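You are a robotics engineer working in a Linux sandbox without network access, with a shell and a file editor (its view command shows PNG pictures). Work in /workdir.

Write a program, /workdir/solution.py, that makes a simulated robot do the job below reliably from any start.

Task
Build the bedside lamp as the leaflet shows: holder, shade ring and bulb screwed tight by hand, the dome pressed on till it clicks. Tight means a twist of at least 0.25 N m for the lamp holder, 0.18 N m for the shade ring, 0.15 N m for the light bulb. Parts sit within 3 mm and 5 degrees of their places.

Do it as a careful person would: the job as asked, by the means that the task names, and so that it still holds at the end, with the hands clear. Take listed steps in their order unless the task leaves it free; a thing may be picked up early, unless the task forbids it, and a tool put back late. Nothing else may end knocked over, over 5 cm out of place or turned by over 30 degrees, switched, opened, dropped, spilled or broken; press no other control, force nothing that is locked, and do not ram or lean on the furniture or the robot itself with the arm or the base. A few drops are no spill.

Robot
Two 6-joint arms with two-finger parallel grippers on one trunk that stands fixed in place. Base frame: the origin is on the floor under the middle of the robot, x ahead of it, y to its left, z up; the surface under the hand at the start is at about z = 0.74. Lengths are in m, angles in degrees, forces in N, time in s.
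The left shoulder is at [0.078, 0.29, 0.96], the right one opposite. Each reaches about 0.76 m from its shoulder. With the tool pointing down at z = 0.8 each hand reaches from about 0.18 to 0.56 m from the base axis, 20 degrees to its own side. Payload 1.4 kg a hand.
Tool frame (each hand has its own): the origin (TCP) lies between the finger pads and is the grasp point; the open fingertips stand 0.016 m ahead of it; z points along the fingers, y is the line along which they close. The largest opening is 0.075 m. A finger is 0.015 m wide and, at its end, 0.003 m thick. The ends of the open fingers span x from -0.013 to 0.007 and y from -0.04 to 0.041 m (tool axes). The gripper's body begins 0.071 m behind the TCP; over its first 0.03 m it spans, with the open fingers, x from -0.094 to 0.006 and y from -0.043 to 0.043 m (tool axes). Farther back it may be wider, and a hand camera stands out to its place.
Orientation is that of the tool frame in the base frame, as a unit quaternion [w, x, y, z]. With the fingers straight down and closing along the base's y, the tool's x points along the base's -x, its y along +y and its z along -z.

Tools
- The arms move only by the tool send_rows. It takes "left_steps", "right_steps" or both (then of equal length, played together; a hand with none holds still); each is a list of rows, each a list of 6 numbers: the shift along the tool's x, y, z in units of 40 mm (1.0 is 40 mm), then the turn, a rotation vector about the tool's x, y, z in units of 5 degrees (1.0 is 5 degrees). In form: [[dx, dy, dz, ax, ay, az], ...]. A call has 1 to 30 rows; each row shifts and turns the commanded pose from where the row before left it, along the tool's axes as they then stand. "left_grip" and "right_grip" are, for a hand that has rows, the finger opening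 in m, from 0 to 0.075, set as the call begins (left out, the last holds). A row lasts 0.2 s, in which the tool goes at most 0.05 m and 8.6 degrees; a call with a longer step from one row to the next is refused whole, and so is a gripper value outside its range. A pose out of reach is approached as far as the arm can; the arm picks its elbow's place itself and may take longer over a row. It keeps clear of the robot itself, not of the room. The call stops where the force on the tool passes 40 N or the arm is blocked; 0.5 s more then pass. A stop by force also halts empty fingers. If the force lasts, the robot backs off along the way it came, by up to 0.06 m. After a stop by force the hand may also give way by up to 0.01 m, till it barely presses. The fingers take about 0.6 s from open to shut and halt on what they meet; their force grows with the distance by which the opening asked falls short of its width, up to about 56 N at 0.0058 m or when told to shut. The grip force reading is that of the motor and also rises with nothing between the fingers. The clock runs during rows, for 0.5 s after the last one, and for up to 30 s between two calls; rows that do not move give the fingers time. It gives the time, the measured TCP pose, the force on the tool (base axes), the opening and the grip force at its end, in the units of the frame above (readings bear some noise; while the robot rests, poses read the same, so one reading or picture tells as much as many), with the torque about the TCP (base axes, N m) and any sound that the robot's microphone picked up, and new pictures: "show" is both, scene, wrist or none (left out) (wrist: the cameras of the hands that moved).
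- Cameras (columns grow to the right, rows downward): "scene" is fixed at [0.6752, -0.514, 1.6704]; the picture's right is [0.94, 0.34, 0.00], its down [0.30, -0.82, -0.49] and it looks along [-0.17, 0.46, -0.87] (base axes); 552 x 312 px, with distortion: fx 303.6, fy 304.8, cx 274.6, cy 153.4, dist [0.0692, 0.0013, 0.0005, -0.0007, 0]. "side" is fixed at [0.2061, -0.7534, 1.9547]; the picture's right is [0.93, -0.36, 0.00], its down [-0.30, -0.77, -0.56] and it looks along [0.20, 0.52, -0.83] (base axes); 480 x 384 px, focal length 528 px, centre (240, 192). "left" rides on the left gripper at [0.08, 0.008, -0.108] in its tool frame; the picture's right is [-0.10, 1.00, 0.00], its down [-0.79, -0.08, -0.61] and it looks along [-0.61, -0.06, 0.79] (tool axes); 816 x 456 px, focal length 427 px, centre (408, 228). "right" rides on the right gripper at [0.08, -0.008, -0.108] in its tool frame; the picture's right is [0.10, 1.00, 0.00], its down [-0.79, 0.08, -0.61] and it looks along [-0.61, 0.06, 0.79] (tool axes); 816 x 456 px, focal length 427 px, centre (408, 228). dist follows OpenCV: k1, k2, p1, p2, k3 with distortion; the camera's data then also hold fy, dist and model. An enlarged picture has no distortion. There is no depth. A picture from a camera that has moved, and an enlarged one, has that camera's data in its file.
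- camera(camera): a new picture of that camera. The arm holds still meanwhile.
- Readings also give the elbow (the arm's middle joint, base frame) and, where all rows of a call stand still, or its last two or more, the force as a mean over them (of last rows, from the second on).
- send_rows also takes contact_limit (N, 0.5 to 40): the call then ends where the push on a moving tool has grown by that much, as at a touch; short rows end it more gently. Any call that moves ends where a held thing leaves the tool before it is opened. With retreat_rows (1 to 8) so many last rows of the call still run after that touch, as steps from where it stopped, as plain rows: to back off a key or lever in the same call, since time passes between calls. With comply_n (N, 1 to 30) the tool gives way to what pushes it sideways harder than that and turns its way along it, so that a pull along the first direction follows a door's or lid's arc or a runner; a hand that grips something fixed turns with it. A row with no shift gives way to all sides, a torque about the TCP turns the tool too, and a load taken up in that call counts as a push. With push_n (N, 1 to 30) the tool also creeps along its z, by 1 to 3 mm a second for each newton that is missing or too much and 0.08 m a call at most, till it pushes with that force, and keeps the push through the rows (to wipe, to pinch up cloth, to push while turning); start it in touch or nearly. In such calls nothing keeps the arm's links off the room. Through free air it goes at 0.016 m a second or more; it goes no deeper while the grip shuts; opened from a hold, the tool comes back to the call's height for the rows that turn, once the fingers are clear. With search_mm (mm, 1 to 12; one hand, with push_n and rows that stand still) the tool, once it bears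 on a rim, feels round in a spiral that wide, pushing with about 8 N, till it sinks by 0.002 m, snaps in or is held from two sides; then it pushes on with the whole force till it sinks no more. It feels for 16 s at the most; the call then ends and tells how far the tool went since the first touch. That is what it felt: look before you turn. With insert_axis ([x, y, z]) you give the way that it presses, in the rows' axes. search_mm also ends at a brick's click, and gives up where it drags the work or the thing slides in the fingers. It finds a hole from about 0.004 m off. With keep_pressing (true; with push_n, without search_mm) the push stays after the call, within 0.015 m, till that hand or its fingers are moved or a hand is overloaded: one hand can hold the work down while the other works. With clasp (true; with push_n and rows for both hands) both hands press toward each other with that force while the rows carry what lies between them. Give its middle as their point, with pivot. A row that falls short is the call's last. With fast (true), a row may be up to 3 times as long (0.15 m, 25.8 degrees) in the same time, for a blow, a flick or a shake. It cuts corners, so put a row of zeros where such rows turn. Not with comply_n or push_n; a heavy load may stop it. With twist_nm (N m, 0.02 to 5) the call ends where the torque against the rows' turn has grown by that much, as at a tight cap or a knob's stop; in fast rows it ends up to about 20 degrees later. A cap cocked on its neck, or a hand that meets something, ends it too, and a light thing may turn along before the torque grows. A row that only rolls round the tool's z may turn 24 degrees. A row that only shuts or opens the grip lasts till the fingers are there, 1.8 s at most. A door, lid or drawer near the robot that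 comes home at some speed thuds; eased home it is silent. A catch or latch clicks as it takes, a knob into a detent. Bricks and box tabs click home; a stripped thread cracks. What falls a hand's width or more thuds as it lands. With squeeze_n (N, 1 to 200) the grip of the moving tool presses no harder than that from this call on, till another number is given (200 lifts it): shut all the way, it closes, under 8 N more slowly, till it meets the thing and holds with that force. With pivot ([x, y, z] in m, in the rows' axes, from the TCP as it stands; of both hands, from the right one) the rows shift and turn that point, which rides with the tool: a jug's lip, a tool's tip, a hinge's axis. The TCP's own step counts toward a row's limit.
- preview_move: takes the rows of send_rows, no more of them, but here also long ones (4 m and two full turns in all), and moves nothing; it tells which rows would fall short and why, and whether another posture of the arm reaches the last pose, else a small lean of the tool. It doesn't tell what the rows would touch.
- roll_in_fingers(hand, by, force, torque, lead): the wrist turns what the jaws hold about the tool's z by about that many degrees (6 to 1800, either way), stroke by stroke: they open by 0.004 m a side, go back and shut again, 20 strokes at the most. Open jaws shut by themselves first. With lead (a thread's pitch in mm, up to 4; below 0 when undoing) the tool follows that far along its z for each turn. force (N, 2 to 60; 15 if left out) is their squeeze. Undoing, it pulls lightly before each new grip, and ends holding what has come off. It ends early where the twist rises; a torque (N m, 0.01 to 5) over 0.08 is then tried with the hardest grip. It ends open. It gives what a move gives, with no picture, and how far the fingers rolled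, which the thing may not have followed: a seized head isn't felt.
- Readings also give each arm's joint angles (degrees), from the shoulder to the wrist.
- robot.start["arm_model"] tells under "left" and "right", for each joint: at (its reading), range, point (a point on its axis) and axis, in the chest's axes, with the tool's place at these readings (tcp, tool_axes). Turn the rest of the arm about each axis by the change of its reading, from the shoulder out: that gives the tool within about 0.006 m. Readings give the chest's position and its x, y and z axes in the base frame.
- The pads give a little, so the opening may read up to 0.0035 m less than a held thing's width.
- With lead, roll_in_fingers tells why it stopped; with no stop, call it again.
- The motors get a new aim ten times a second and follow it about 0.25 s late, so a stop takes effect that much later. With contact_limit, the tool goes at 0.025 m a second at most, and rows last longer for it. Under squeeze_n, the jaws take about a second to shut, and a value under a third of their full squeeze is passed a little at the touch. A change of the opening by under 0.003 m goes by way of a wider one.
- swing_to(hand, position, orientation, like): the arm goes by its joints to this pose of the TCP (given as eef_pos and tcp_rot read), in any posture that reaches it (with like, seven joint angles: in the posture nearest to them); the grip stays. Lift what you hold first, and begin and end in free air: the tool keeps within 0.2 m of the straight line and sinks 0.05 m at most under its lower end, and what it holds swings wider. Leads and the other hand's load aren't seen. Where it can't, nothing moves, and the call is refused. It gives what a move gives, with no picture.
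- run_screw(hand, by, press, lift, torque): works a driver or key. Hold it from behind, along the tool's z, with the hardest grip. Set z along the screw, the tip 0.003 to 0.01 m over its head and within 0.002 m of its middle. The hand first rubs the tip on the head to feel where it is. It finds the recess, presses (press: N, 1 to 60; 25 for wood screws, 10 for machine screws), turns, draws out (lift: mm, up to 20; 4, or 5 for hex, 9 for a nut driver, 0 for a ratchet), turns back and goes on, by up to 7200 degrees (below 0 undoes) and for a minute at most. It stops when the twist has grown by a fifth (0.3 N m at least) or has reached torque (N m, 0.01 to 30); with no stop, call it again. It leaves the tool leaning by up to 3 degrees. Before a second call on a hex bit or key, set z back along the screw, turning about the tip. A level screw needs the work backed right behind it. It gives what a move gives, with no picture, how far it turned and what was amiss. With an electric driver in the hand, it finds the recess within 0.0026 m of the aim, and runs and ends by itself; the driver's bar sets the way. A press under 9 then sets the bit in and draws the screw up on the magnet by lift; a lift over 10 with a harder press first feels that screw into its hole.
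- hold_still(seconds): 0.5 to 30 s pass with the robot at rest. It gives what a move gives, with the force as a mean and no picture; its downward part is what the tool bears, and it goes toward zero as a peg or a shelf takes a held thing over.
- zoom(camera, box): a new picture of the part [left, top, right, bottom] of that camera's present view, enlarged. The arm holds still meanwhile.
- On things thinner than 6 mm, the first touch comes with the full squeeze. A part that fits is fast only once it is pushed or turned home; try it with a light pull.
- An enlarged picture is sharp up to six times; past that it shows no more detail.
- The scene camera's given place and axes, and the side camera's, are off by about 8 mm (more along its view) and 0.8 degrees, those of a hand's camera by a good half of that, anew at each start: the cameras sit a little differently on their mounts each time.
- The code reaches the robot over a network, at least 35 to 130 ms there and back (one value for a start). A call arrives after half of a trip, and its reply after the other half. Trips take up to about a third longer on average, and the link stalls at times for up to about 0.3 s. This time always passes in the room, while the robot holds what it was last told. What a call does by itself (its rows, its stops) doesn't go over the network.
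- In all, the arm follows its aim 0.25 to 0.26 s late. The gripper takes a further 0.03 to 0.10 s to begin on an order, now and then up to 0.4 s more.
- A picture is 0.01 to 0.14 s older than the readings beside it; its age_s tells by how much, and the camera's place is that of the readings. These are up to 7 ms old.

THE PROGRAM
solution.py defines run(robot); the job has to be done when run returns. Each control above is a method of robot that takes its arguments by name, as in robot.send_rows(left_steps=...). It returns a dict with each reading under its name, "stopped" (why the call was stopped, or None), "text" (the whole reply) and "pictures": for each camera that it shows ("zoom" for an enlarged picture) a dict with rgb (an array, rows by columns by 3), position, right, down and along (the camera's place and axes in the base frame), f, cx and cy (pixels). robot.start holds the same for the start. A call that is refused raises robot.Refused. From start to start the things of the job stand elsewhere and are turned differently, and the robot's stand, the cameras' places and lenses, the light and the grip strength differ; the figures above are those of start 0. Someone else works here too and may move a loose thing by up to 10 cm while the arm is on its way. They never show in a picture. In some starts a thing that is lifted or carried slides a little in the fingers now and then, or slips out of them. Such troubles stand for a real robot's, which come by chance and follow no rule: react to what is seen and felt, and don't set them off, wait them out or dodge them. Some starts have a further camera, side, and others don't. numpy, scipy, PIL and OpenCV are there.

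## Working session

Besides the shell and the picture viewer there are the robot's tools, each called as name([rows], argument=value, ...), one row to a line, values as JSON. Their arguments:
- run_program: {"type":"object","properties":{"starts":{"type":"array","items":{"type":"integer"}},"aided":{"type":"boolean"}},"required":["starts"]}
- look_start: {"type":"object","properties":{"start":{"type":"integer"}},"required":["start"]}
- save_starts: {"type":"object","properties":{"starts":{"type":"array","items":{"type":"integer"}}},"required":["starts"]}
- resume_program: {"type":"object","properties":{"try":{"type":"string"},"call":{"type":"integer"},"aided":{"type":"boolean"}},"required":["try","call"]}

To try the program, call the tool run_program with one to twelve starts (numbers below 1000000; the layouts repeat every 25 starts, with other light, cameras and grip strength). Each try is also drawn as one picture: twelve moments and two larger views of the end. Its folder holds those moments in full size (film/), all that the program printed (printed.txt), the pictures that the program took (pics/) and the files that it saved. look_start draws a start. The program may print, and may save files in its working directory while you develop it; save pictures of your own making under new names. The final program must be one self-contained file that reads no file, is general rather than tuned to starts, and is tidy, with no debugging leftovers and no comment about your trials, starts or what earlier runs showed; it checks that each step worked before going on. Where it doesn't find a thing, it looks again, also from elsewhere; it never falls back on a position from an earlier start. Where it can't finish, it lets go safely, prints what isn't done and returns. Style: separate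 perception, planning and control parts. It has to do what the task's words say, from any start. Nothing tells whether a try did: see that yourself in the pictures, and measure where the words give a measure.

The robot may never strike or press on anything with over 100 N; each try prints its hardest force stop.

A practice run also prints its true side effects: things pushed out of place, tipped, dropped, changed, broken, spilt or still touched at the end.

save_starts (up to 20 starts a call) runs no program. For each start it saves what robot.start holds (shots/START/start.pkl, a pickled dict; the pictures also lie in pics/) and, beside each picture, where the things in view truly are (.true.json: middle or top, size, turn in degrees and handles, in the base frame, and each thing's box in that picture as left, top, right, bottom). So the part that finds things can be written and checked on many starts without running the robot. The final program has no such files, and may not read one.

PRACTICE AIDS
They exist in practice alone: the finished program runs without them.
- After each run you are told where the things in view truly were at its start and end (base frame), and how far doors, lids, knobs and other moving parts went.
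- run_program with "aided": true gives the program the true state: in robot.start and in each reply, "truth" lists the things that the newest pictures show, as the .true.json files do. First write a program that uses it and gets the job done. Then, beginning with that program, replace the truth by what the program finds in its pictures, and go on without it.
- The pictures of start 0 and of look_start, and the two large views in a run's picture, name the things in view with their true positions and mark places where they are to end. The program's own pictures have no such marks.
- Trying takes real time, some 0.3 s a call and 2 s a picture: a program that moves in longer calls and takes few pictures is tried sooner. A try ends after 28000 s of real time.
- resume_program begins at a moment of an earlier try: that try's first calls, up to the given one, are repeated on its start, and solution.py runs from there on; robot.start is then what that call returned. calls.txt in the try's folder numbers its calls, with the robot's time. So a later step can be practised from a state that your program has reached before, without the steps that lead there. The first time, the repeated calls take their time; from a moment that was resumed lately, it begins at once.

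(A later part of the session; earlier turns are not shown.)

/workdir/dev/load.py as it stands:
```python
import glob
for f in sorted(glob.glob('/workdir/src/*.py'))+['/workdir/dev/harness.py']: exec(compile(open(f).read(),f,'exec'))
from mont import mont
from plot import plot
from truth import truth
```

```bash
cd /workdir && sed -n 1,360p src/e_job.py
```

```text
# ======================================================================================
# The job
# ======================================================================================

class Step:
    """One step of the leaflet. Heights are those of the part's underside, in millimetres above the table.

    The part is led in, at its own height tip, over a mouth of the lamp, and is caught once it has sunk by lead_in;
    watch is the elevation from which the other camera sees that. It comes to lie at rest and has to end at seat.
    A part that is screwed has a thread's lead per turn, and the twist (N m) from which on it is tight.
    """

    def __init__(self, number, name, mouth, rest, seat=None, pitches=(30, 40, 20, 46, 10, 0, 49, 52, 58), tip=0, lead_in=3, watch=12, squeeze=20, lead=0, twist=0):
        self.number, self.name, self.pitches, self.watch, self.squeeze, self.twist = number, name, pitches, watch * DEG, squeeze, twist
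        self.mouth, self.rest, self.seat, self.tip, self.lead_in, self.lead = np.array([mouth, rest, seat or rest, tip, lead_in, lead]) * MM


STEPS = [Step(1, "cover", 142, 2, pitches=(44, 50, 36, 28, 20, 55), tip=18, lead_in=3.5, watch=8, squeeze=35),
         Step(2, "collar", 142, 36),
         Step(3, "sleeve", 142, 47),
         Step(4, "bead", 142, 87),
         Step(5, "collar", 142, 111),
         Step(6, "spacer", 142, 122),
         Step(7, "holder", 142, 138, 132, lead_in=2.5, lead=1.5, twist=0.25),
         Step(8, "shade", 175.6, 148, pitches=(20, 35, 5, 46, 52), watch=10, squeeze=45),
         Step(9, "ring", 175.6, 158, 151, lead_in=3.7, watch=24, lead=2, twist=0.18),
         Step(10, "bulb", 175.6, 163, 152, pitches=(30, 40, 20, 50, 10, 58, 66), lead_in=6, watch=24, lead=3.6, twist=0.15),
         Step(11, "dome", 188, 182, 181, pitches=(40, 30, 50, 20, 60), lead_in=1, watch=8, squeeze=45)]
SEATED = 2.5 * MM
LOOK_SHIFTS = np.array([(0, 0, 0), (-0.06, -0.15, 0), (-0.06, 0.15, 0), (0.08, 0, 0)])
DRAG_PULL, DRAG_LIFT = 4.0, 3.5
RUNNING_TWIST = 0.08
TIGHT_MARGIN = 0.1


class Job:
    def __init__(self, robot):
        self.robot = robot
        self.hands = [Hand(robot, Rig(robot.start, side)) for side in SIDES]
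        self.calibration = Calibration([hand.rig for hand in self.hands])
        self.loose, self.lamp, self.ground, self.scene_pose = [], [], Ground(), None

    # ---- Knowing where things are ----

    @property
    def bases(self):
        return np.array([hand.rig.base for hand in self.hands])

    @property
    def carrier(self):
        return next((hand for hand in self.hands if hand.held is not None), None)

    @property
    def clicked(self):
        """Whether a click has been heard since the last part was picked up."""
        return any(hand.clicked for hand in self.hands)

    def finders(self, views):
        """Finders for the places within reach; once the things have been seen, for those not far from where they stood."""
        places = workspace(self.bases, 4 * MM)
        return [Finder(view, places[self.ground.depth(places) > -0.2] if self.lamp else places) for view in views]

    def partner(self, hand):
        return self.hands[hand is self.hands[0]]

    def things(self, *but):
        return [thing for thing in self.loose + self.lamp if thing not in but]

    def missing(self):
        """The names of the things whose places are not known."""
        names = ["foot", "stand"] + [step.name for step in STEPS]
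        for thing in self.things() + [hand.held for hand in self.hands if hand.held is not None]:
            names.remove(thing.name)
        return names

    def look(self, hand, target=None):
        view, partner = hand.look(target), self.partner(hand)
        view.blinds += [partner.body, Limb(partner.rig.frames(partner.joints))] if target is None else [partner.body]
        return view

    def scene_view(self, choice=0):
        """An enlarged picture from the scene camera, with the arms out of its way."""
        whole = self.robot.start["pictures"]["scene"]
        for hand in self.hands:
            self.goto(hand, out_of_sight(hand.rig, whole["position"])[choice])
        size = np.array(whole["rgb"].shape[1::-1])
        boxes = [np.concatenate([corner * size, (corner + 0.385) * size]) for corner in grid([0, 0.3075, 0.615], [0, 0.3075, 0.615], [0])[:, :2]]
        view = View(mosaic([self.robot.zoom(camera="scene", box=box.astype(int).tolist())["pictures"]["zoom"] for box in boxes]))
        view.position, view.axes = self.scene_pose or (view.position, view.axes)
        view.blinds = [Limb(hand.rig.frames(hand.joints)) for hand in self.hands]
        return view

    def hand_views(self, hand, middle):
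        """Pictures of the table round a point, taken by a hand's camera from several sides."""
        views = []
        for joints in survey_postures(hand.rig, middle * [1, 1, 0] + UP * TABLE):
            if self.space(hand).clearance(joints, OPEN)[0] > 0.025:
                self.goto(hand, joints, grip=OPEN, rest=4)
                views.append(self.look(hand))
        self.park(hand)
        return views

    def survey(self):
        """Finds the things, and learns the errors of the arms and their cameras from them."""
        self.loose = []
        for choice in (0, 2, 4):
            scene = self.scene_view(choice)
            self.loose += find(self.finders([scene]), [[on_table(name)] for name in self.missing()], self.loose)
            log('scene', [t.name for t in self.loose], 'missing', self.missing()); snap(scene, self.loose, 'scene')  #dev
            if len(self.loose) >= 9:
                break
        if len(self.loose) < 4:
            raise Trouble("the parts are not to be seen")
        middle = np.mean([thing.position for thing in self.loose], 0)
        views = [view for hand in self.hands for view in self.hand_views(hand, middle)]
        self.calibrate(views)
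        align_view(scene, self.loose)
        self.scene_pose = scene.position, scene.axes
        self.take_stock(views + [scene])

    def calibrate(self, views):
        """Learns the errors of the arms and their cameras, and the things' places, from rough guesses of these."""
        for hand in self.hands:
            own = [view for view in views if view.rig is hand.rig]
            find_fingers(hand.rig, own)
            for number, view in enumerate(own):
                view.refresh()
                if number < 2:
                    align_view(view, self.loose)
                self.learn(view, [10 * MM, 10 * MM, 4 * MM])
        for sightings in self.calibration.sightings.values():
            sightings.clear()
        for view in views:
            view.refresh()
            self.learn(view, 3 * MM, rounds=0)
        self.calibration.solve(6)

    def learn(self, view, spread=1.5 * MM, rounds=4):
        """Improves the calibration with the loose things that a view shows."""
        for thing in self.loose:
            fit = Fit(view, [thing], spread, self.things(thing))
            if fit.count > 25 and fit.support > 0.58:
                self.calibration.add(thing, fit)
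        self.calibration.solve(rounds)
        view.refresh()

    def take_stock(self, views):
        """Forgets the loose things that the views do not bear out, and looks for all that are missing."""
        for view in views:
            view.refresh()
        finders = self.finders(views)
        log('credit', [(t.name, round(float(credit(finders, t, self.things(t))), 2)) for t in self.loose])  #dev
        self.loose = [thing for thing in self.loose if credit(finders, thing, self.things(thing)) > 0.48]
        self.loose += find(finders, [[on_table(name)] for name in self.missing()], self.things())
        self.loose += find(finders, [lying_poses(name) for name in self.missing() if name in LYING], self.things())
        for thing in list(self.loose):
            if thing.name == "bulb" and any(other.name == "stand" and length(other.position - thing.position) < 0.015 for other in self.loose):
                thing.position[2] = TABLE + 5 * MM
            if thing.name == "foot":
                self.loose.remove(thing)
                self.lamp = [thing.moved(thing.position)]
        if self.things():
            self.ground.extend(self.things(), self.bases)
        log('STOCK missing', self.missing(), stock_errors(self)); [snap(v, self.things(), 'stock') for v in views]  #dev

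    def look_round(self, step, middle):
        """Finds out anew where the lamp stands, whether the step's part is on it, and where the other things are."""
        views = [view for hand in self.hands if hand.held is None for view in self.hand_views(hand, middle)]
        sightings = []
        if self.lamp:
            finders, base = self.finders(views), self.lamp[:2][-1]
            if credit(finders, base, self.things(base)) < 0.55:
                for found in find(finders, [[base.shifted(-base.position * [1, 1, 0])]], []):
                    self.shift_lamp(found.position - base.position)
            for view in views:
                self.place_lamp(view)
            if not self.carrier and (len(self.lamp) > step.number or step.name in self.missing()):
                sightings = [self.sight(view, step) for view in views] + [self.sight_from_side(hand, step) for hand in self.hands]
        views.append(self.scene_view())
        height = agreed_height(sightings)
        self.lamp = self.lamp[:step.number] + ([] if height is None else [self.on_lamp(step.name, height)])
        self.take_stock(views)

    def shift_lamp(self, shift):
        self.lamp = [thing.shifted(shift * [1, 1, 0]) for thing in self.lamp]

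    def place_lamp(self, view):
        """Takes the lamp's place from a view, if that shows it well."""
        fit = Fit(view, self.lamp, [4 * MM, 4 * MM, 0.7 * MM], self.loose)
        log('  lamp', (fit.thing.position - self.lamp[0].position) * 1000, round(fit.support, 2), fit.count)  #dev
        if fit.support > 0.55 and fit.count > 60:
            self.shift_lamp(fit.thing.position - self.lamp[0].position)

    def sight(self, view, step):
        """The height at which the step's part on the lamp suits a view best, and the support for that; None if the view cannot tell."""
        lamp = Fit(view, self.lamp[:step.number], [2 * MM, 2 * MM, 1 * MM], self.loose + [self.on_lamp(step.name, step.seat)])
        best = None
        for height in np.linspace(step.seat, step.mouth, int((step.mouth - step.seat) / 0.016 + 1.5)) if lamp.support > 0.45 else ():
            aside = (1.5 if height > step.mouth - MM else 0.7) * MM
            fit = Fit(view, [Thing(step.name, lamp.thing.at(height))], [aside, aside, 4 * MM], self.loose + lamp.things)
            if fit.count > 30 and (best is None or fit.support > best.support + 0.05):
                best = fit
        log('  height', step.name, best and ((best.thing.position - lamp.thing.at(step.seat)) * 1000, round(best.support, 2), best.count), round(lamp.support, 2), lamp.count); snap(view, lamp.things + ([best.thing] if best else []), step.name + '_seat')  #dev
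        return best and (best.thing.position[2] - lamp.thing.position[2], best.support)

    def sight_from_side(self, watcher, step):
        """The same, as a hand's camera shows it from low down."""
        point = self.on_lamp(step.name, step.seat).middle
        return self.sight(self.look(watcher, point), step) if self.watch(watcher, point, step.watch, np.ones(3)) else None

    def refit(self, view, thing, guess, spread):
        """Finds a known thing near a guess. The foot is fitted together with what it carries."""
        group = self.lamp if thing is self.lamp[0] else [thing]
        riders = [rider.shifted(guess.position - thing.position) for rider in group[1:]]
        fit = Fit(view, [guess] + riders, spread, self.things(*group), 1e-5 if guess.axis[2] > 0.9 else 3 * DEG)
        log('  refit', thing.name, (fit.thing.position - guess.position) * 1000, round(fit.support, 2), fit.count); snap(view, fit.things, thing.name + '_near')  #dev
        if fit.support < 0.45:
            raise Trouble("the %s is not where it was" % thing.name)
        return fit.thing

    def check_grip(self, hand, view, pivot=None):
        """Finds how the held part lies in the fingers."""
        if not hand.grips:
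            raise Trouble("the %s is not in the fingers" % hand.held.name)
        fit = fit_in_hand(view, hand.load, self.lamp, pivot)
        log('  inhand', (fit.thing.within(*hand.pose).middle - hand.held.middle) * 1000, np.cross(hand.held.axis, fit.thing.within(*hand.pose).axis) / DEG, 'sup', round(fit.support, 2), fit.count, 'gap', hand.opening * 1000)  #dev
        if fit.support < 0.4:
            snap(view, [fit.thing], hand.held.name + '_held')  #dev
            raise Trouble("the %s is not seen in the fingers" % hand.held.name)
        hand.held = fit.thing.within(*hand.pose)
        return fit

    # ---- Getting about ----

    def space(self, hand, *but):
        """A hand's room as things are."""
        partner = self.partner(hand)
        return Space(hand.rig, self.things(*but), self.ground.wall, partner.rig.frames(partner.joints))

    def working_space(self, hand, *but):
        """A hand's room while the other is parked. The lamp counts only with its wide parts if it is among those left out."""
        left_out = [thing.cloud for thing in self.lamp if thing in but and thing.name == "shade"]
        rims = [cloud[length((cloud - self.lamp[0].position)[:, :2]) > 0.056] for cloud in left_out]
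        return Space(hand.rig, self.things(*but), np.vstack([self.ground.wall] + rims), self.partner(hand).rig.frames(PARKED))

    def park(self, hand):
        if np.abs(hand.joints - PARKED).max() > 5 * DEG:
            self.goto(hand, PARKED, alone=True)

    def goto(self, hand, joints, alone=False, **options):
        """Travels on a free way; the other arm is parked first if that makes room."""
        partner, opening = self.partner(hand), max(hand.opening, options.get("grip", 0))
        arms_only = Space(hand.rig, [], np.zeros((0, 3)), partner.rig.frames(partner.joints))
        if not alone and partner.held is None and arms_only.clearance(np.linspace(hand.joints, joints, 8), OPEN, table=False).min() < 0.03:
            self.park(partner)
        for _ in range(3):
            if hand.travel(self.space(hand).route(hand.joints, joints, opening, hand.held), **options):
                raise Trouble("the %s arm was stopped on its way" % hand.side)
            if hand.held is not None or not hand.recount():
                return
            log('RECOUNT', hand.side, (hand.joints - joints) / DEG)  #dev

    # ---- Picking up and letting go ----

    def plan_pick(self, hands, things, pitches, step=None):
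        """The hand, thing, grasp and spin that suit the picking and, given a step, the work at the lamp as well; or None."""
        stops, best = step and self.stops(step), None
        ways_up = [(thing, thing) for thing in things] + [(thing, thing.moved(thing.at(thing.shape.height), -thing.axis))
                                                          for thing in things if thing.name in REVERSIBLE and thing.axis[2] < 0.9]
        for hand in hands:
            there = self.working_space(hand, *self.lamp)
            for grasp in grasps_for(things[0].name, pitches):
                later = there.choose(grasp, stops) if step else [0]
                merit = later and later[0] + (0.3 * min(len(there.sweep(grasp, stops)), 20) if step and step.twist else 0)
                for thing, guess in ways_up if later else ():
                    now = self.working_space(hand, thing).choose(grasp, [guess, guess.shifted(UP * 0.04)])
                    if now and (best is None or now[0] + merit > best[0]):
                        best = now[0] + merit, hand, thing, guess, grasp, now[1]
        return best and best[1:]

    def reach_for(self, hand, thing, guess, grasp, spin):
        """Brings the open fingers round a thing. Gives the thing as this hand sees it."""
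        self.goto(hand, hand.rig.solve(*standoff(hand.rig, *grasp.poses(guess, spin)))[0], grip=grasp.opening, rest=3)
        log('REACH', thing.name, hand.side, 'cost', grasp.cost, 'q', hand.joints / DEG, 't', hand.reply['clock'])  #dev
        view, before = self.look(hand), thing.position.copy()
        self.learn(view)
        guess = self.refit(view, thing, guess.shifted(thing.position - before), [4 * MM, 4 * MM, 2 * MM])
        position, rotation = grasp.poses(guess, spin)
        hand.slide(position + retreat(rotation) * 10 * MM + UP * 2 * MM, rotation, rest=3)
        return self.close_in(hand, thing, guess, grasp, spin)

    def close_in(self, hand, thing, guess, grasp, spin):
        """Looks at a thing from just off the grasp, and moves into the grasp."""
        seen = self.refit(self.look(hand), thing, guess, 2 * MM)
        position, rotation = grasp.poses(seen, spin)
        if length(position - hand.pose[0]) > 4 * MM:
            hand.slide(position + UP * MM, rotation, pace=3 * MM)
        hand.settle(position, rotation, across=1.2 * MM, upright=1 * MM, turned=1.5 * DEG, tries=6)
        log('  at', (hand.pose[0] - position) * 1000, short(hand))  #dev
        return seen

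    def take(self, hand, thing, grasp, squeeze):
        """Shuts the fingers on a thing that they stand round."""
        hand.grip(0, squeeze)
        hand.held, hand.grasp = thing.within(*hand.pose), grasp
        hand.held.position[1] = grasp.held(thing).position[1]
        if not hand.grips:
            log('  gap', short(hand))  #dev
            self.release(hand)
            raise Trouble("the fingers missed the %s" % thing.name)

    def pick(self, step):
        """Picks up the step's part. If it cannot go straight to the lamp, or slides in the fingers, it is laid down and taken anew."""
        for _ in range(4):
            things = [thing for thing in self.loose if thing.name == step.name]
            plan = things and self.plan_pick(self.hands, things, step.pitches, step)
            if plan:
                hand = self.lift(*plan, step.squeeze)
                if hand.holds_well:
                    return hand
                log('SLID', step.name)  #dev
                self.put_down(hand)
            elif not things or not self.move_aside(things):
                break
        raise Trouble("no %s is found that a hand can take" % step.name)

    def move_aside(self, things, avoid=()):
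        """Moves one of some things of a kind to a free and handy spot. Tells whether a hand could take one."""
        hands = [hand for hand in self.hands if len(free_places(things[0], [*self.things(), *avoid], self.ground, hand.rig.base)) > 1]
        plan = self.plan_pick(hands, things, (30, 40, 20, 46, 10, 49, 52, -20, -30, -40, 80, -80, 100, -100))
        if plan:
            self.put_down(self.lift(*plan, 30), avoid)
        return bool(plan)

    def lift(self, hand, thing, guess, grasp, spin, squeeze):
        seen = self.reach_for(hand, thing, guess, grasp, spin)
        hand.clicked = self.partner(hand).clicked = False
        self.take(hand, seen, grasp, squeeze)
        self.loose.remove(thing)
        position, rotation = hand.pose
        for _ in range(2):
            hand.slide(position + UP * 0.035, rotation, rest=3)
            if hand.pose[0][2] > position[2] + 0.03:
                break
        log('  up', (hand.pose[0] - position) * 1000, 'strain', hand.sag / DEG, short(hand))  #dev
        self.check_grip(hand, self.look(hand))
        return hand

    def release(self, hand):
        hand.relax()
        hand.grip(hand.grasp.opening)
        hand.held = None

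    def let_go(self, hand):
        self.release(hand)
        hand.back_off()

    def put_down(self, hand, avoid=()):
```

```bash
cd /workdir && sed -n 361,700p src/e_job.py
```

```text
        """Sets the held part on a free spot of the table: upright if that can be done, or else lying so that it can be taken from its top."""
        grasp, space, name = Grasp.of(hand.held, hand.grasp.width), self.working_space(hand), hand.held.name
        for place in free_places(hand.load, [*self.things(), *avoid], self.ground, hand.rig.base)[:30]:
            options = []
            for model in [on_table(name)] + lying_poses(name):
                stops = [model.shifted(place + UP * 0.04), model.shifted(place)]
                now = space.choose(grasp, stops)
                again = now and ([np.inf] if model.axis[2] > 0.9 else space.choose(grasps_for(name, [58])[0], stops))
                options += [(now[0] + again[0], stops[1], *now[1:])] if again else []
            if options:
                _, thing, spin, joints = max(options, key=lambda option: option[0])
                self.goto(hand, joints[0], rest=3)
                for height in (8 * MM, 0):
                    hand.slide(*grasp.poses(thing.shifted(UP * height), spin), pace=4 * MM)
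                self.let_go(hand)
                self.loose.append(thing)
                return
        raise Trouble("there is no room to put the %s down" % name)

    # ---- Sliding the foot to where both arms reach it ----

    def bring_near(self, last_chance):
        """Drags the foot as near as the things allow. At the last chance to do so, things that hem it in are moved aside."""
        for _ in range(7):
            foot = self.lamp[0]
            plan = self.plan_drag(dragging_way(foot, self.loose, self.ground, self.bases))
            if plan:
                self.drag(*plan)
                continue
            if not last_chance or length((self.bases - foot.position)[:, :2]).min() < 0.52:
                return
            ways = {thing: dragging_way(foot, [other for other in self.loose if other is not thing], self.ground, self.bases)
                    for thing in self.loose if thing.name in PINCHES}
            hindrances = sorted((thing for thing in ways if len(ways[thing])), key=lambda thing: awkwardness(ways[thing], self.bases)[-1])
            if not any(self.move_aside([thing], [Thing("cover", place) for place in ways[thing]]) for thing in hindrances):
                return

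    def plan_drag(self, way):
        """The hand, grasp and spin that serve for the longest first stretch of a way, and that stretch."""
        while len(way) > 2:
            stops, best = [self.lamp[0].moved(place) for place in np.vstack([way[:-1:3], way[-1]])], None
            for hand in self.hands:
                space = self.working_space(hand, *self.lamp)
                for grasp in grasps_for("foot", (35, 45, 25, 53, 60, 66)):
                    choice = space.choose(grasp, stops)
                    if choice and (best is None or choice[0] > best[0]):
                        best = choice[0], hand, grasp, choice[1], way
            if best:
                return best[1:]
            way = way[:int(0.7 * len(way))]
        return None

    def drag(self, hand, grasp, spin, way):
        log('DRAG', hand.side, way[0] * 1000, way[-1] * 1000, len(way))  #dev
        self.park(self.partner(hand))
        self.take(hand, self.reach_for(hand, self.lamp[0], self.lamp[0], grasp, spin), grasp, 45)
        (position, rotation), start = hand.pose, hand.load.at(0.06)
        pulls = np.vstack([np.zeros(3), DRAG_PULL * unit(np.gradient(way, axis=0)[1:]) + DRAG_LIFT * UP])
        for place, change in zip(way[1:], np.diff(pulls, axis=0)):
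            stopped = hand.slide(position + (place - start) * [1, 1, 0], rotation, pace=5 * MM, rest=1, strain=hand.sag + hand.strain_for(change))
            self.shift_lamp(hand.load.at(0.06) - self.lamp[0].position)
            log('  dragged', (self.lamp[0].position - place) * 1000, (hand.pose[0] - position)[2] * 1000, hand.load.axis[:2] / DEG, hand.sag / DEG, short(hand), TT(self, 'foot'))  #dev
            if stopped or not hand.grips:
                raise Trouble("the foot did not follow the hand")
        self.let_go(hand)
        self.place_lamp(self.look(hand))
        log('  foot', self.lamp[0].position * 1000, TT(self, 'foot'))  #dev

    # ---- Putting a part on the lamp ----

    def on_lamp(self, name, height):
        return Thing(name, self.lamp[0].at(height))

    def stops(self, step):
        """The part above the lamp, at its mouth, and as far down as it is carried."""
        top, entry = max(thing.at(thing.shape.height)[2] for thing in self.lamp[:step.number]) - TABLE, step.mouth - step.tip
        return [self.on_lamp(step.name, height) for height in (top + 0.015, entry, max(step.rest, entry - 0.08))]

    def upright_pose(self, hand, point, height):
        """The tool's pose that stands the held part upright, with its own height at a point."""
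        rotation = turn_onto(hand.load.axis, UP) @ hand.pose[1]
        return point - rotation @ hand.held.at(height), rotation

    def measure(self, hand, step, mouth, watcher):
        """Lets one hand's camera tell where the lamp's mouth is from the held part."""
        if watcher is hand:
            view = self.look(hand)
            part = self.check_grip(hand, view, step.tip)
        else:
            view = self.look(watcher, (mouth.point - UP * 0.06 + hand.load.middle) / 2)
            part = Fit(view, [hand.load], 2.5 * MM, self.things(), 1 * DEG, step.tip)
        tip = hand.load.at(step.tip)
        shift = part.point + mouth.point - tip - self.lamp[0].at(step.mouth)
        spread = np.sqrt(np.diag(mouth.covariance)) + 0.7 * MM
        lamp = Fit(view, [thing.moved(thing.position + shift) for thing in self.lamp], spread, self.loose + [part.thing], 0.6 * DEG, step.mouth)
        if min(part.support, lamp.support) > 0.45 and lamp.count > 20:
            mouth.sight(tip, part, lamp)
        log('    view', 'own' if watcher is hand else 'obs', (part.point - lamp.point) * 1000, 'sup', round(part.support, 2), part.count, round(lamp.support, 2), lamp.count, 'tilt', part.thing.axis[:2] / DEG, '=>', (tip - mouth.point) * 1000, '+-', np.sqrt(np.diag(mouth.covariance)) * 1000, 'true', true_offset(self, step))  #dev
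        snap(view, [part.thing] + lamp.things, step.name + ('_own' if watcher is hand else '_obs'))  #dev

    def watch(self, watcher, point, elevation, doubt):
        """Moves a hand's camera to where it sees a point from low down. Tells whether there is such a place."""
        post = self.space(watcher).lookout(point, elevation, doubt, self.loose, watcher.joints)
        if post is not None:
            self.goto(watcher, post, alone=True, grip=OPEN, rest=3)
        return post is not None

    def gauge(self, hand, step, mouth, posted=True):
        """Measures with both cameras, moving the watching one if need be, until the mouth's place is sure."""
        watcher = self.partner(hand)
        self.measure(hand, step, mouth, hand)
        for attempt in range(4):
            if (attempt or not posted) and not self.watch(watcher, mouth.point, step.watch, mouth.doubt):
                log('NO POST')  #dev
                break
            self.measure(hand, step, mouth, watcher)
            if length(mouth.doubt) < 0.45 * MM:
                return
        if length(mouth.doubt) > 1.5 * MM:
            raise Trouble("the lamp is not seen under the %s" % step.name)

    def lead_in(self, hand, step):
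        """Carries the held part over the lamp and lets it into its mouth.

        Gives the mouth's place as this arm has it and, for a screwed part, the spins of a first stroke.
        """
        grasp, stops, space = Grasp.of(hand.held, hand.grasp.width), self.stops(step), self.working_space(hand, *self.lamp)
        spins = space.sweep(grasp, stops) if step.twist else None
        choice = space.choose(grasp, stops, spins[:2] if step.twist else None)
        if choice is None:
            raise Trouble("the %s cannot be brought to the lamp" % step.name)
        self.goto(hand, choice[2][0], rest=3)
        log('MATE', step.name, choice[2][1] / DEG)  #dev
        mouth = Estimate(self.lamp[0].at(step.mouth), 3 * MM)
        self.gauge(hand, step, mouth, posted=False)
        for tolerance in np.array([1.1, 0.9, 0.8, 0.8, 0.8]) * MM:
            for _ in range(6):
                offset, line = hand.load.at(step.tip) - mouth.point, hand.fall / hand.fall[2]
                if length(offset - line * offset[2]) < tolerance and 0.5 * MM < offset[2] < 9 * MM and hand.load.axis[2] > np.cos(2.2 * DEG):
                    break
                before = hand.pose[0]
                position, rotation = self.upright_pose(hand, mouth.point + line * np.clip(offset[2], 4 * MM, 6 * MM), step.tip)
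                if length(position - before) > 6 * MM:
                    hand.slide(position, rotation)
                miss = hand.settle(position, rotation, hand.held.at(step.tip), across=0.73 * tolerance, upright=2.5 * MM, turned=1.5 * DEG, along=line, tries=6)
                log('  settled', miss, short(hand))  #dev
                mouth.blur(0.15 * MM + 0.02 * length(hand.pose[0] - before))
                self.gauge(hand, step, mouth)
            hand.sink(offset[2] + step.lead_in + 2 * MM)
            log('  sunk', (hand.load.at(step.tip) - mouth.point) * 1000, short(hand))  #dev
            mouth.blur(0.25 * MM)
            self.gauge(hand, step, mouth)
            if mouth.point[2] - hand.load.at(step.tip)[2] > step.lead_in - 0.5 * MM:
                return mouth.point, spins
            hand.sink(-12 * MM)
            mouth.blur(1.5 * MM)
            self.gauge(hand, step, mouth)
        raise Trouble("the %s did not go on" % step.name)

    def lower(self, hand, step, mouth):
        """Lets the held part down along the lamp's axis to where it rests, or as far as the stem leaves the hand room."""
        lowest = max(step.rest + (-1 if step.twist else 1) * MM, step.mouth - deepest(hand.held, 5 * MM))
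        goal = mouth + UP * (lowest - step.mouth)
        for point in np.linspace(hand.load.position, goal, int(length(goal - hand.load.position) / 0.03) + 2)[1:]:
            stopped = hand.slide(*self.upright_pose(hand, point * UP + goal * [1, 1, 0], 0), pace=4 * MM)
            log('  down', (hand.load.position - point) * 1000, short(hand), TT(self, step.name))  #dev
            if stopped or hand.load.position[2] > point[2] + 12 * MM:
                self.take_off(hand, mouth)
                raise Trouble("the %s sticks" % step.name)
        log('  drop', (lowest - step.rest) * 1000)  #dev

    def take_off(self, hand, mouth):
        """Lifts the held part off the lamp."""
        hand.relax()
        hand.slide(*self.upright_pose(hand, mouth + UP * 8 * MM, 0), pace=4 * MM)
        self.lamp.pop()

    def regrasp(self, step):
        """Takes hold of the part on the lamp. Gives the hand and, for a screwed part, the spins that it can go through."""
        part, best = self.lamp[-1], None
        stops = [part, self.on_lamp(step.name, max(step.seat, step.mouth - 0.08))]
        for hand in self.hands:
            space = self.working_space(hand, *self.lamp)
            for grasp in grasps_for(step.name, step.pitches):
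                spins = space.sweep(grasp, stops) if step.twist else []
                choice = space.choose(grasp, stops, spins[:2] if step.twist else None)
                if choice and (len(spins) > 4 or not step.twist) and (best is None or choice[0] + 0.3 * len(spins) > best[0]):
                    best = choice[0] + 0.3 * len(spins), hand, grasp, choice[1], spins
        if best is None:
            raise Trouble("no hand can take hold of the %s on the lamp" % step.name)
        _, hand, grasp, spin, spins = best
        self.park(self.partner(hand))
        self.lamp[-1] = self.reach_for(hand, part, part, grasp, spin)
        self.take(hand, self.lamp[-1], grasp, step.squeeze)
        return hand, spins

    def stroke(self, hand, step, spins, goal, push=0.0):
        """Turns the held part clockwise through the spins, or till the twist has passed a goal twice running.

        Gives the spin reached and the twist that lasted.
        """
        grasp, twists = Grasp.of(hand.held, hand.grasp.width), [0.0, 0.0]
        spin = spins[0] + wrap(bearing(np.cross(hand.pose[1][:, 1], UP)) - spins[0])
        while spin > spins[-1] + DEG and min(twists[-2:]) < goal:
            if push or twists[-1] > 0.6 * goal:
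                angle = np.clip((goal - twists[-1]) * 30, 3, 5) * DEG
            else:
                angle = (16 if self.lamp[-1].position[2] > TABLE + step.seat + 1.5 * MM else 9) * DEG
            angle = min(angle, spin - spins[-1])
            hand.wind(grasp, self.lamp[-1].shifted(-UP * 1.5 * MM), spin, spin - angle, step.lead, push)
            self.lamp[-1] = self.lamp[-1].shifted(-UP * step.lead * angle / (2 * np.pi))
            spin -= angle
            twists.append(hand.torque[2] - RUNNING_TWIST)
            if push or twists[-1] > 0.06: log('    tw %.0f %.2f' % (spin / DEG, twists[-1]), (hand.load.position - self.lamp[-1].position) * 1000, hand.sag / DEG, short(hand), TT(self, 'foot', step.name)); kd(hand)  #dev
        log('  stroke %.0f z %.1f' % ((spins[0] - spin) / DEG, (self.lamp[-1].position[2] - TABLE) * 1000), *['%.0f' % (t * 100) for t in twists[2:]], (hand.load.position - self.lamp[-1].position) * 1000, 't', hand.reply['clock'], TT(self, step.name))  #dev
        return spin, max(np.minimum(twists[1:], twists[:-1]))

    def screw(self, step, seated):
        """Screws the part on the lamp down, stroke by stroke, and pulls it tight with a fresh grip, pressing the foot on the table."""
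        hand, spins = self.regrasp(step)
        grasp, turned = hand.grasp, 0.0
        while turned < 2 * np.pi * ((step.rest - step.seat) / step.lead + 3):
            goal = step.twist + TIGHT_MARGIN if seated else 0.1
            spin, twist = self.stroke(hand, step, spins[:12] if seated else spins, goal, 8.0 if seated else 0.0)
            if twist > step.twist + (0.05 if seated else TIGHT_MARGIN):
                return hand
            turned += 2 * np.pi if seated and twist > 0.1 else spins[0] - spin
            if twist > 0.1 and not seated:
                spins = spins[max(len(spins) // 2 - 5, 0):]
            seated = twist > 0.1
            self.release(hand)
            hand.wind(grasp, self.lamp[-1], spin, spins[0], rest=3)
            self.lamp[-1] = self.close_in(hand, self.lamp[-1], self.lamp[-1], grasp, spins[0])
            self.take(hand, self.lamp[-1], grasp, step.squeeze)
        raise Trouble("the %s does not come tight" % step.name)

    def press(self, hand, step):
        """Presses the held part straight down, harder and harder, till it clicks."""
        for _ in range(12):
            if self.clicked or hand.bear_down(3):
                break
            log('  press', hand.load.position * 1000, hand.load.axis[:2] / DEG, hand.sag / DEG, short(hand), TT(self, 'foot', 'shade', step.name)); kd(hand)  #dev
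        log('  pressed', hand.clicked, hand.load.position * 1000, short(hand), TT(self, 'foot', 'shade', step.name))  #dev
        if not self.clicked:
            raise Trouble("the %s did not click" % step.name)

    def check_seat(self, hand, step):
        """Looks whether the part sits at its place; if the first look leaves a doubt, the other hand looks from low down."""
        self.lamp[-1] = self.on_lamp(step.name, step.seat)
        view = self.look(hand)
        self.place_lamp(view)
        height = agreed_height([self.sight(view, step)])
        if height is None or abs(height - step.seat) > 0.7 * SEATED:
            height = agreed_height([self.sight_from_side(self.partner(hand), step)]) or height
        log('SEAT', step.name, height and (height - step.seat) * 1000, 't', hand.reply['clock'], TT(self, 'foot', step.name))  #dev
        if height is None or abs(height - step.seat) > SEATED:
            raise Trouble("the %s is not seen at its place" % step.name)

    # ---- The steps ----

    def perform(self, step):
        if not self.lamp:
            raise Trouble("the foot is not to be found")
        if step.twist and len(self.lamp) > step.number and self.lamp[-1].position[2] > TABLE + step.rest + 2 * SEATED:
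            self.take_off(self.regrasp(step)[0], self.lamp[-1].position * [1, 1, 0] + UP * (TABLE + step.mouth))
        if len(self.lamp) == step.number:
            if step.number <= 3 and not self.carrier:
                self.bring_near(last_chance=step.number == 3)
            hand = self.carrier or self.pick(step)
            mouth, spins = self.lead_in(hand, step)
            self.lamp.append(Thing(step.name, mouth + UP * (step.rest - step.mouth)))
        elif step.twist:
            hand = None
        elif (step.rest == step.seat or self.clicked) and abs(self.lamp[-1].position[2] - TABLE - step.seat) < SEATED:
            self.lamp[-1] = self.on_lamp(step.name, step.seat)
            return
        else:
            hand = self.regrasp(step)[0]
            mouth = self.lamp[-1].position * [1, 1, 0] + UP * (TABLE + step.mouth)
        if hand:
            self.lower(hand, step, mouth)
        if step.twist:
            seated = False
            if hand:
                self.park(self.partner(hand))
                seated = self.stroke(hand, step, spins, 0.1)[1] > 0.1
                self.let_go(hand)
            hand = self.screw(step, seated)
        elif step.rest > step.seat:
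            self.press(hand, step)
        self.let_go(hand)
        self.check_seat(hand, step)

    def free_hands(self, step, keep):
        """Gets the hands clear of everything. A part that is not yet on the lamp is kept in hand, or else put down."""
        for hand in self.hands:
            hand.grip(0 if hand.held is not None else min(hand.opening, OPEN), step.squeeze)
            if hand.grips and hand.held.name != "foot" and len(self.lamp) == step.number:
                hand.slide(hand.pose[0] + UP * 0.025)
            else:
                if hand.held is not None:
                    self.release(hand)
                if self.space(hand).clearance(hand.joints, hand.opening)[0] < 0.02:
                    hand.back_off()
        for hand in sorted(self.hands, key=lambda hand: hand.held is not None):
            if hand.held is not None and not (keep and hand.holds_well):
                self.put_down(hand)
            self.park(hand)

    def build(self):
        """Goes through the steps. Gives those that are not done."""
        for step in STEPS:
            for attempt in range(5):
                try:
                    if not self.scene_pose:
                        self.survey()
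                    elif attempt:
                        self.free_hands(step, keep=attempt % 2)
                        self.look_round(step, self.ground.middle + LOOK_SHIFTS[attempt - 1])
                    self.perform(step)
                    break
                except (Trouble, self.robot.Refused) as trouble:
                    print("Step %d (%s): %s." % (step.number, step.name, trouble))
                    on_trouble(self, step, trouble)  #dev
            else:
                return STEPS[step.number - 1:]
        return []


def run(robot):
    job = Job(robot)
    undone = job.build()
    try:
        job.free_hands((undone or STEPS[-1:])[0], keep=False)
    except (Trouble, robot.Refused) as trouble:
        print("The hands are not clear: %s." % trouble)
    print("Not done: " + ", ".join(step.name for step in undone) + "." if undone else "The lamp is built.")
```

```bash
cd /workdir && ps aux | grep mock | head; cat dev/harness.py; cat dev/exp.py; cat dev/mock.py
```

```text
agent    10319  0.0  0.0   4320  2608 ?        S    03:05   0:00 grep mock
# dev only
import pickle, time, sys
sys.path.insert(0,'/workdir/dev')
np.set_printoptions(linewidth=200,suppress=True,precision=1)
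NAMES={'lamp foot':'foot','foot cover':'cover','brass collar':'collar','wooden sleeve':'sleeve','green bead':'bead','dark spacer':'spacer','lamp holder':'holder','lamp shade':'shade','shade ring':'ring','light bulb':'bulb','opal dome':'dome','bulb stand':'stand'}
def true_things(truth):
    return [Thing(NAMES[t['name']],t['centre'][:2]+[t['foot_top_z'][0]]) for t in truth if t['name'] in NAMES]
def show(view,things,name=None,gamma=0.6,others=()):
    im=(255*(view.rgb/255)**gamma).astype(np.uint8)
    for t in things:
        P,N=view.outline(t,[o for o in list(things)+list(others) if o is not t],spacing=4)
        for u in view.project(P).round().astype(int): im[u[1],u[0]]=(255,0,0)
    if name: cv2.imwrite(name,im[...,::-1])
    return im
def short(h):
    r=h.reply;side=h.side
    return f"t {r['clock']} F {r[side+'_wrist_force']} M {r[side+'_wrist_torque']} gap {r[side+'_finger_gap']} "+(str(r['stopped'])[:80] if r['stopped'] else '')+' | '.join(l for l in r['text'].split('\n') if not l.startswith(('left_','right_','chest','clock','left joints','right joints','truth','stopped')))[:200]
T0=time.time()
import os
LOGF=open('log.txt','w') if '/runs/' in os.getcwd() else sys.stdout
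def log(*a): print(*[round(x,2) if isinstance(x,float) else x for x in a],flush=True,file=LOGF)
SN=[0]
def snap(view,things,tag):
    SN[0]+=1;cv2.imwrite(f'v{SN[0]:03d}_{tag}.jpg',show(view,things)[...,::-1],[cv2.IMWRITE_JPEG_QUALITY,92])
    if KEEP:
        import copy;v=copy.copy(view);v.image=None;dump((v,things),f'v{SN[0]:03d}_{tag}.pkl')
KEEP=True
def true_offset(job,step):
    T=true_things(job.robot.last.get('truth',[]));F=[t for t in T if t.name=='foot'] or [t for t in true_things(job.robot.known.values()) if t.name=='foot']
    A=[t for t in T if t.name==step.name]
    if not F or not A: return None
    m=F[0].at(step.mouth);return min((a.at(step.tip)-m for a in A),key=length)*1000
def tru(r,*names):
    return '; '.join(f"{NAMES.get(t['name'])} {np.array(t['centre'][:2]+[t['foot_top_z'][0]])*1000} tilt {t['tilt']} yaw {t['yaw']}" for t in r.get('truth',[]) if NAMES.get(t['name']) in names)
class Counting:
    def __init__(s,robot,n=0): s.r=robot;s.n=n;s.start=robot.start;s.Refused=robot.Refused;s.last=robot.start;s.known={t['name']:t for t in robot.start.get('truth',[])};s.spent={};s.q={}
    def __getattr__(s,k):
        f=getattr(s.r,k)
        def g(*a,**kw):
            s.n+=1;t=time.time();r=f(*a,**kw);s.spent[k]=s.spent.get(k,0)+np.array([1,time.time()-t])
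            odd=' | '.join(l for l in r['text'].split('\n') if l and not l.startswith(('left_','right_','chest','clock','left joints','right joints','truth','stops so far','picture','left camera','right camera')))
            if r['stopped']: odd+=str(r['stopped'])
            if odd and k=='send_rows': log('  TEXT',r['clock'],odd[:500])
            if k=='send_rows':
                for sd in SIDES:
                    q=np.array(r[sd+'_joint angles'])
                    if sd+'_steps' not in kw and sd in s.q and np.abs(q-s.q[sd]).max()>0.15: log('  CREEP',sd,q-s.q[sd])
                    s.q[sd]=q
            if r.get('truth'): s.last=r;s.known.update({t['name']:t for t in r['truth']})
            return r
        return g
def dump(obj,name):
    import types
    m=sys.modules.setdefault(Thing.__module__,types.ModuleType('m'));m.__dict__.update({k:v for k,v in globals().items() if isinstance(v,type)})
    class P(pickle.Pickler):
        def persistent_id(s,o): return 'robot' if isinstance(o,Counting) else ('S'+[k for k in SHAPES if SHAPES[k] is o][0]) if isinstance(o,Shape) and o in SHAPES.values() else None
    P(open(name,'wb')).dump(obj)
def undump(name,robot):
    class U(pickle.Unpickler):
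        def persistent_load(s,p): return robot if p=='robot' else SHAPES[p[1:]]
        def find_class(s,m,n): return globals()[n] if n in globals() and not m.startswith(('numpy','scipy')) else super().find_class(m,n)
    return U(open(name,'rb')).load()
def T(job,*names):
    job.robot.camera(camera='scene');return tru(job.robot.last,*names)
def first_look_dev(job):
    tiles=[job.robot.zoom(camera='scene',box=[x,y,x+212,y+120])['pictures']['zoom'] for y in (0,96,192) for x in (0,170,340)]
    pickle.dump((tiles,job.robot.start.get('truth')),open('tiles.pkl','wb'))
    return true_things(job.robot.start['truth'])
KD=[]
def kd(hand):
    KD.append(np.concatenate([hand.joints,hand.aim,hand.force,hand.torque,[hand.side=='left']]));np.save('kd.npy',KD)
VERBOSE=False
def TT(job,*names):
    return T(job,*names) if job.robot.start.get('truth') else ''
def stock_errors(job):
    Ts=true_things(job.robot.known.values()) if 0 else true_things(job.robot.start.get('truth') or [])
    if not Ts: return ' '.join('%s%s'%(t.name,t.position*1000) for t in job.things())
    return ' '.join('%s%s'%(t.name,min((t.position-u.position for u in Ts if u.name==t.name),key=length,default=t.position)*1000) for t in job.things())
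NT=[0]
def on_trouble(job,step,trouble):
    import traceback
    NT[0]+=1;log('TROUBLE',step.name,trouble,'t',job.hands[0].reply['clock'],job.hands[1].reply['clock'],[f.name+':'+str(f.lineno) for f in traceback.extract_tb(trouble.__traceback__)]);dump(job,f'job{NT[0]}.pkl')
    if NT[0]>=MAXT: raise SystemExit('too many troubles')
MAXT=7
real_run=run
def run(robot):
    robot=Counting(robot)
    try: real_run(robot)
    except SystemExit as e: print(e)
    finally: log('real',time.time()-T0,'cpu',time.process_time(),robot.spent)
exec(open('/workdir/dev/load.py').read())
import sys,json
QUIET=[True]
_log=log
def log(*a):
    if not QUIET[0] or str(a[0]).startswith(('DRAG','TROUBLE','NO POST','!!')): _log('   ',*a)
def snap(*a): pass
def short(h): return ''
def TT(*a): return ''
def kd(*a): pass
def on_trouble(job,step,trouble):
    import traceback
    _log('    TROUBLE',step.name,trouble,[f.name+':'+str(f.lineno) for f in traceback.extract_tb(trouble.__traceback__)]);dump(job,'/tmp/mock%d.pkl'%job.s);raise SystemExit
class Counting: 
    Refused=KeyError
    def __init__(s,start): s.start=start
JOB=[None]
def follow(self,path,rest=2,strain=None,**o):
    path=np.atleast_2d(path);job=JOB[0]
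    if 'grip' in o: self.opening=o['grip']
    room=np.minimum(path-self.rig.chain.limits[0],self.rig.chain.limits[1]-path).min()
    if room<1.5*DEG: log('!! limit',self.side,job.now,round(room/DEG,1),path[np.minimum(path-self.rig.chain.limits[0],self.rig.chain.limits[1]-path).min(1).argmin()]/DEG)
    if path[:,2].min()<22*DEG: log('!! stretched',self.side,job.now,path[:,2].min()/DEG)
    job.rows+=len(path)+rest+4
    but=[] if self.held is None else job.lamp
    caller=sys._getframe(1).f_code.co_name
    if caller!='travel':
        gap=job.space(self,*but).clearance(path[::2],self.opening,None,table=False).min()
        if gap<(-1 if job.now in ('cover','ring') else 2)*MM: log('!! gap',self.side,job.now,caller,sys._getframe(2).f_code.co_name,round(gap*1000,1))
    self.joints=self.aim=path[-1]
def settle(self,position,rotation,*a,**k): self.slide(position,rotation);return 0
def sink(self,depth,push=0): self.slide(self.pose[0]-UP*depth);return True
def grip(self,opening,squeeze=200,rows=1): self.opening=opening
def take(self,hand,thing,grasp,squeeze):
    hand.opening=grasp.width;hand.held,hand.grasp=thing.within(*hand.pose),grasp
def gauge(self,hand,step,mouth,posted=True):
    watcher=self.partner(hand);eye=watcher.rig.camera(watcher.posture)[0]
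    if not posted:
        ray=mouth.point-hand.rig.camera(hand.posture)[0]
        if not self.watch(watcher,mouth.point,step.watch,ray): log('NO POST',step.name)
        else:
            e=mouth.point-watcher.rig.camera(watcher.posture)[0];self.note.append('w%.0f/%.0f'%(length(e)*100,abs(np.sin(bearing(e)-bearing(ray)))*10))
def stroke(self,hand,step,spins,goal,push=0.0):
    grasp=Grasp.of(hand.held,hand.grasp.width)
    spin = spins[0] + wrap(bearing(np.cross(hand.pose[1][:, 1], UP)) - spins[0])
    hand.wind(grasp,self.lamp[-1].shifted(-UP*1.5*MM),spin,spins[-1],step.lead)
    self.k+=1;self.note.append('%s%d'%(hand.side[0],round((spin-spins[-1])/DEG)));self.lamp[-1]=self.on_lamp(step.name,step.seat)
    return spins[-1],(0.0,0.0,0.15,0.5)[min(self.k,3)]
Hand.follow=follow;Hand.settle=settle;Hand.sink=sink;Hand.grip=grip;Hand.relax=Hand.recount=lambda s:False;Hand.bear_down=lambda s,p:setattr(s,"clicked",True)
Job.take=take;Job.gauge=gauge;Job.stroke=stroke
Job.look=Job.learn=Job.place_lamp=Job.check_grip=lambda s,*a:None
Job.refit=lambda s,view,thing,guess,spread:guess
Job.sight=lambda s,view,step:(step.seat,1)
def free_hands(self,step,keep):
    self.now='free';real_free(self,step,keep)
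real_free=Job.free_hands;Job.free_hands=free_hands
_perform=Job.perform
def perform(self,step):
    self.now=step.name;self.k=0;self.note.append(step.name[:3]+':');_perform(self,step)
Job.perform=perform
_pp=Job.plan_pick
def plan_pick(self,*a,**k):
    r=_pp(self,*a,**k);self.note.append('none' if not r else '%s%.0f'%(r[0].side[0].upper(),np.arccos(-r[3].rotation[2,2])/DEG));return r
Job.plan_pick=plan_pick
def layout(s):
    T=truth(s);out=[]
    for t in T:
        if t['name'] in NAMES:
            n=NAMES[t['name']]
            if t['tilt']>30:
                m=lying_poses(n)[20];out.append(m.shifted(np.array(t['centre'])*[1,1,0]))
            else: out.append(Thing(n,t['centre'][:2]+[t['foot_top_z'][0]]))
    return out
def mock(s):
    t0=time.time()
    start=pickle.load(open(f'/workdir/shots/{s}/start.pkl','rb'));job=JOB[0]=Job(Counting(start));job.s=s;job.rows=0;job.note=[];job.now='start'
    things=layout(s);job.lamp=[t for t in things if t.name=='foot'];job.loose=[t for t in things if t.name!='foot'];job.ground.extend(things,job.bases);job.scene_pose=1
    _log('start',s,job.missing())
    for h in job.hands: h.joints=h.aim=PARKED.copy()
    try:
        job.build();job.free_hands(STEPS[-1],False)
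    except SystemExit: pass
    _log('   ',' '.join(job.note),'| R',length((job.bases-job.lamp[0].position)[:,:2])*100,'cpu',round(time.time()-t0),'rows',job.rows)
if __name__=='__main__':
    for s in (map(int,sys.argv[1:]) if len(sys.argv)>1 else range(25)): mock(s)
```

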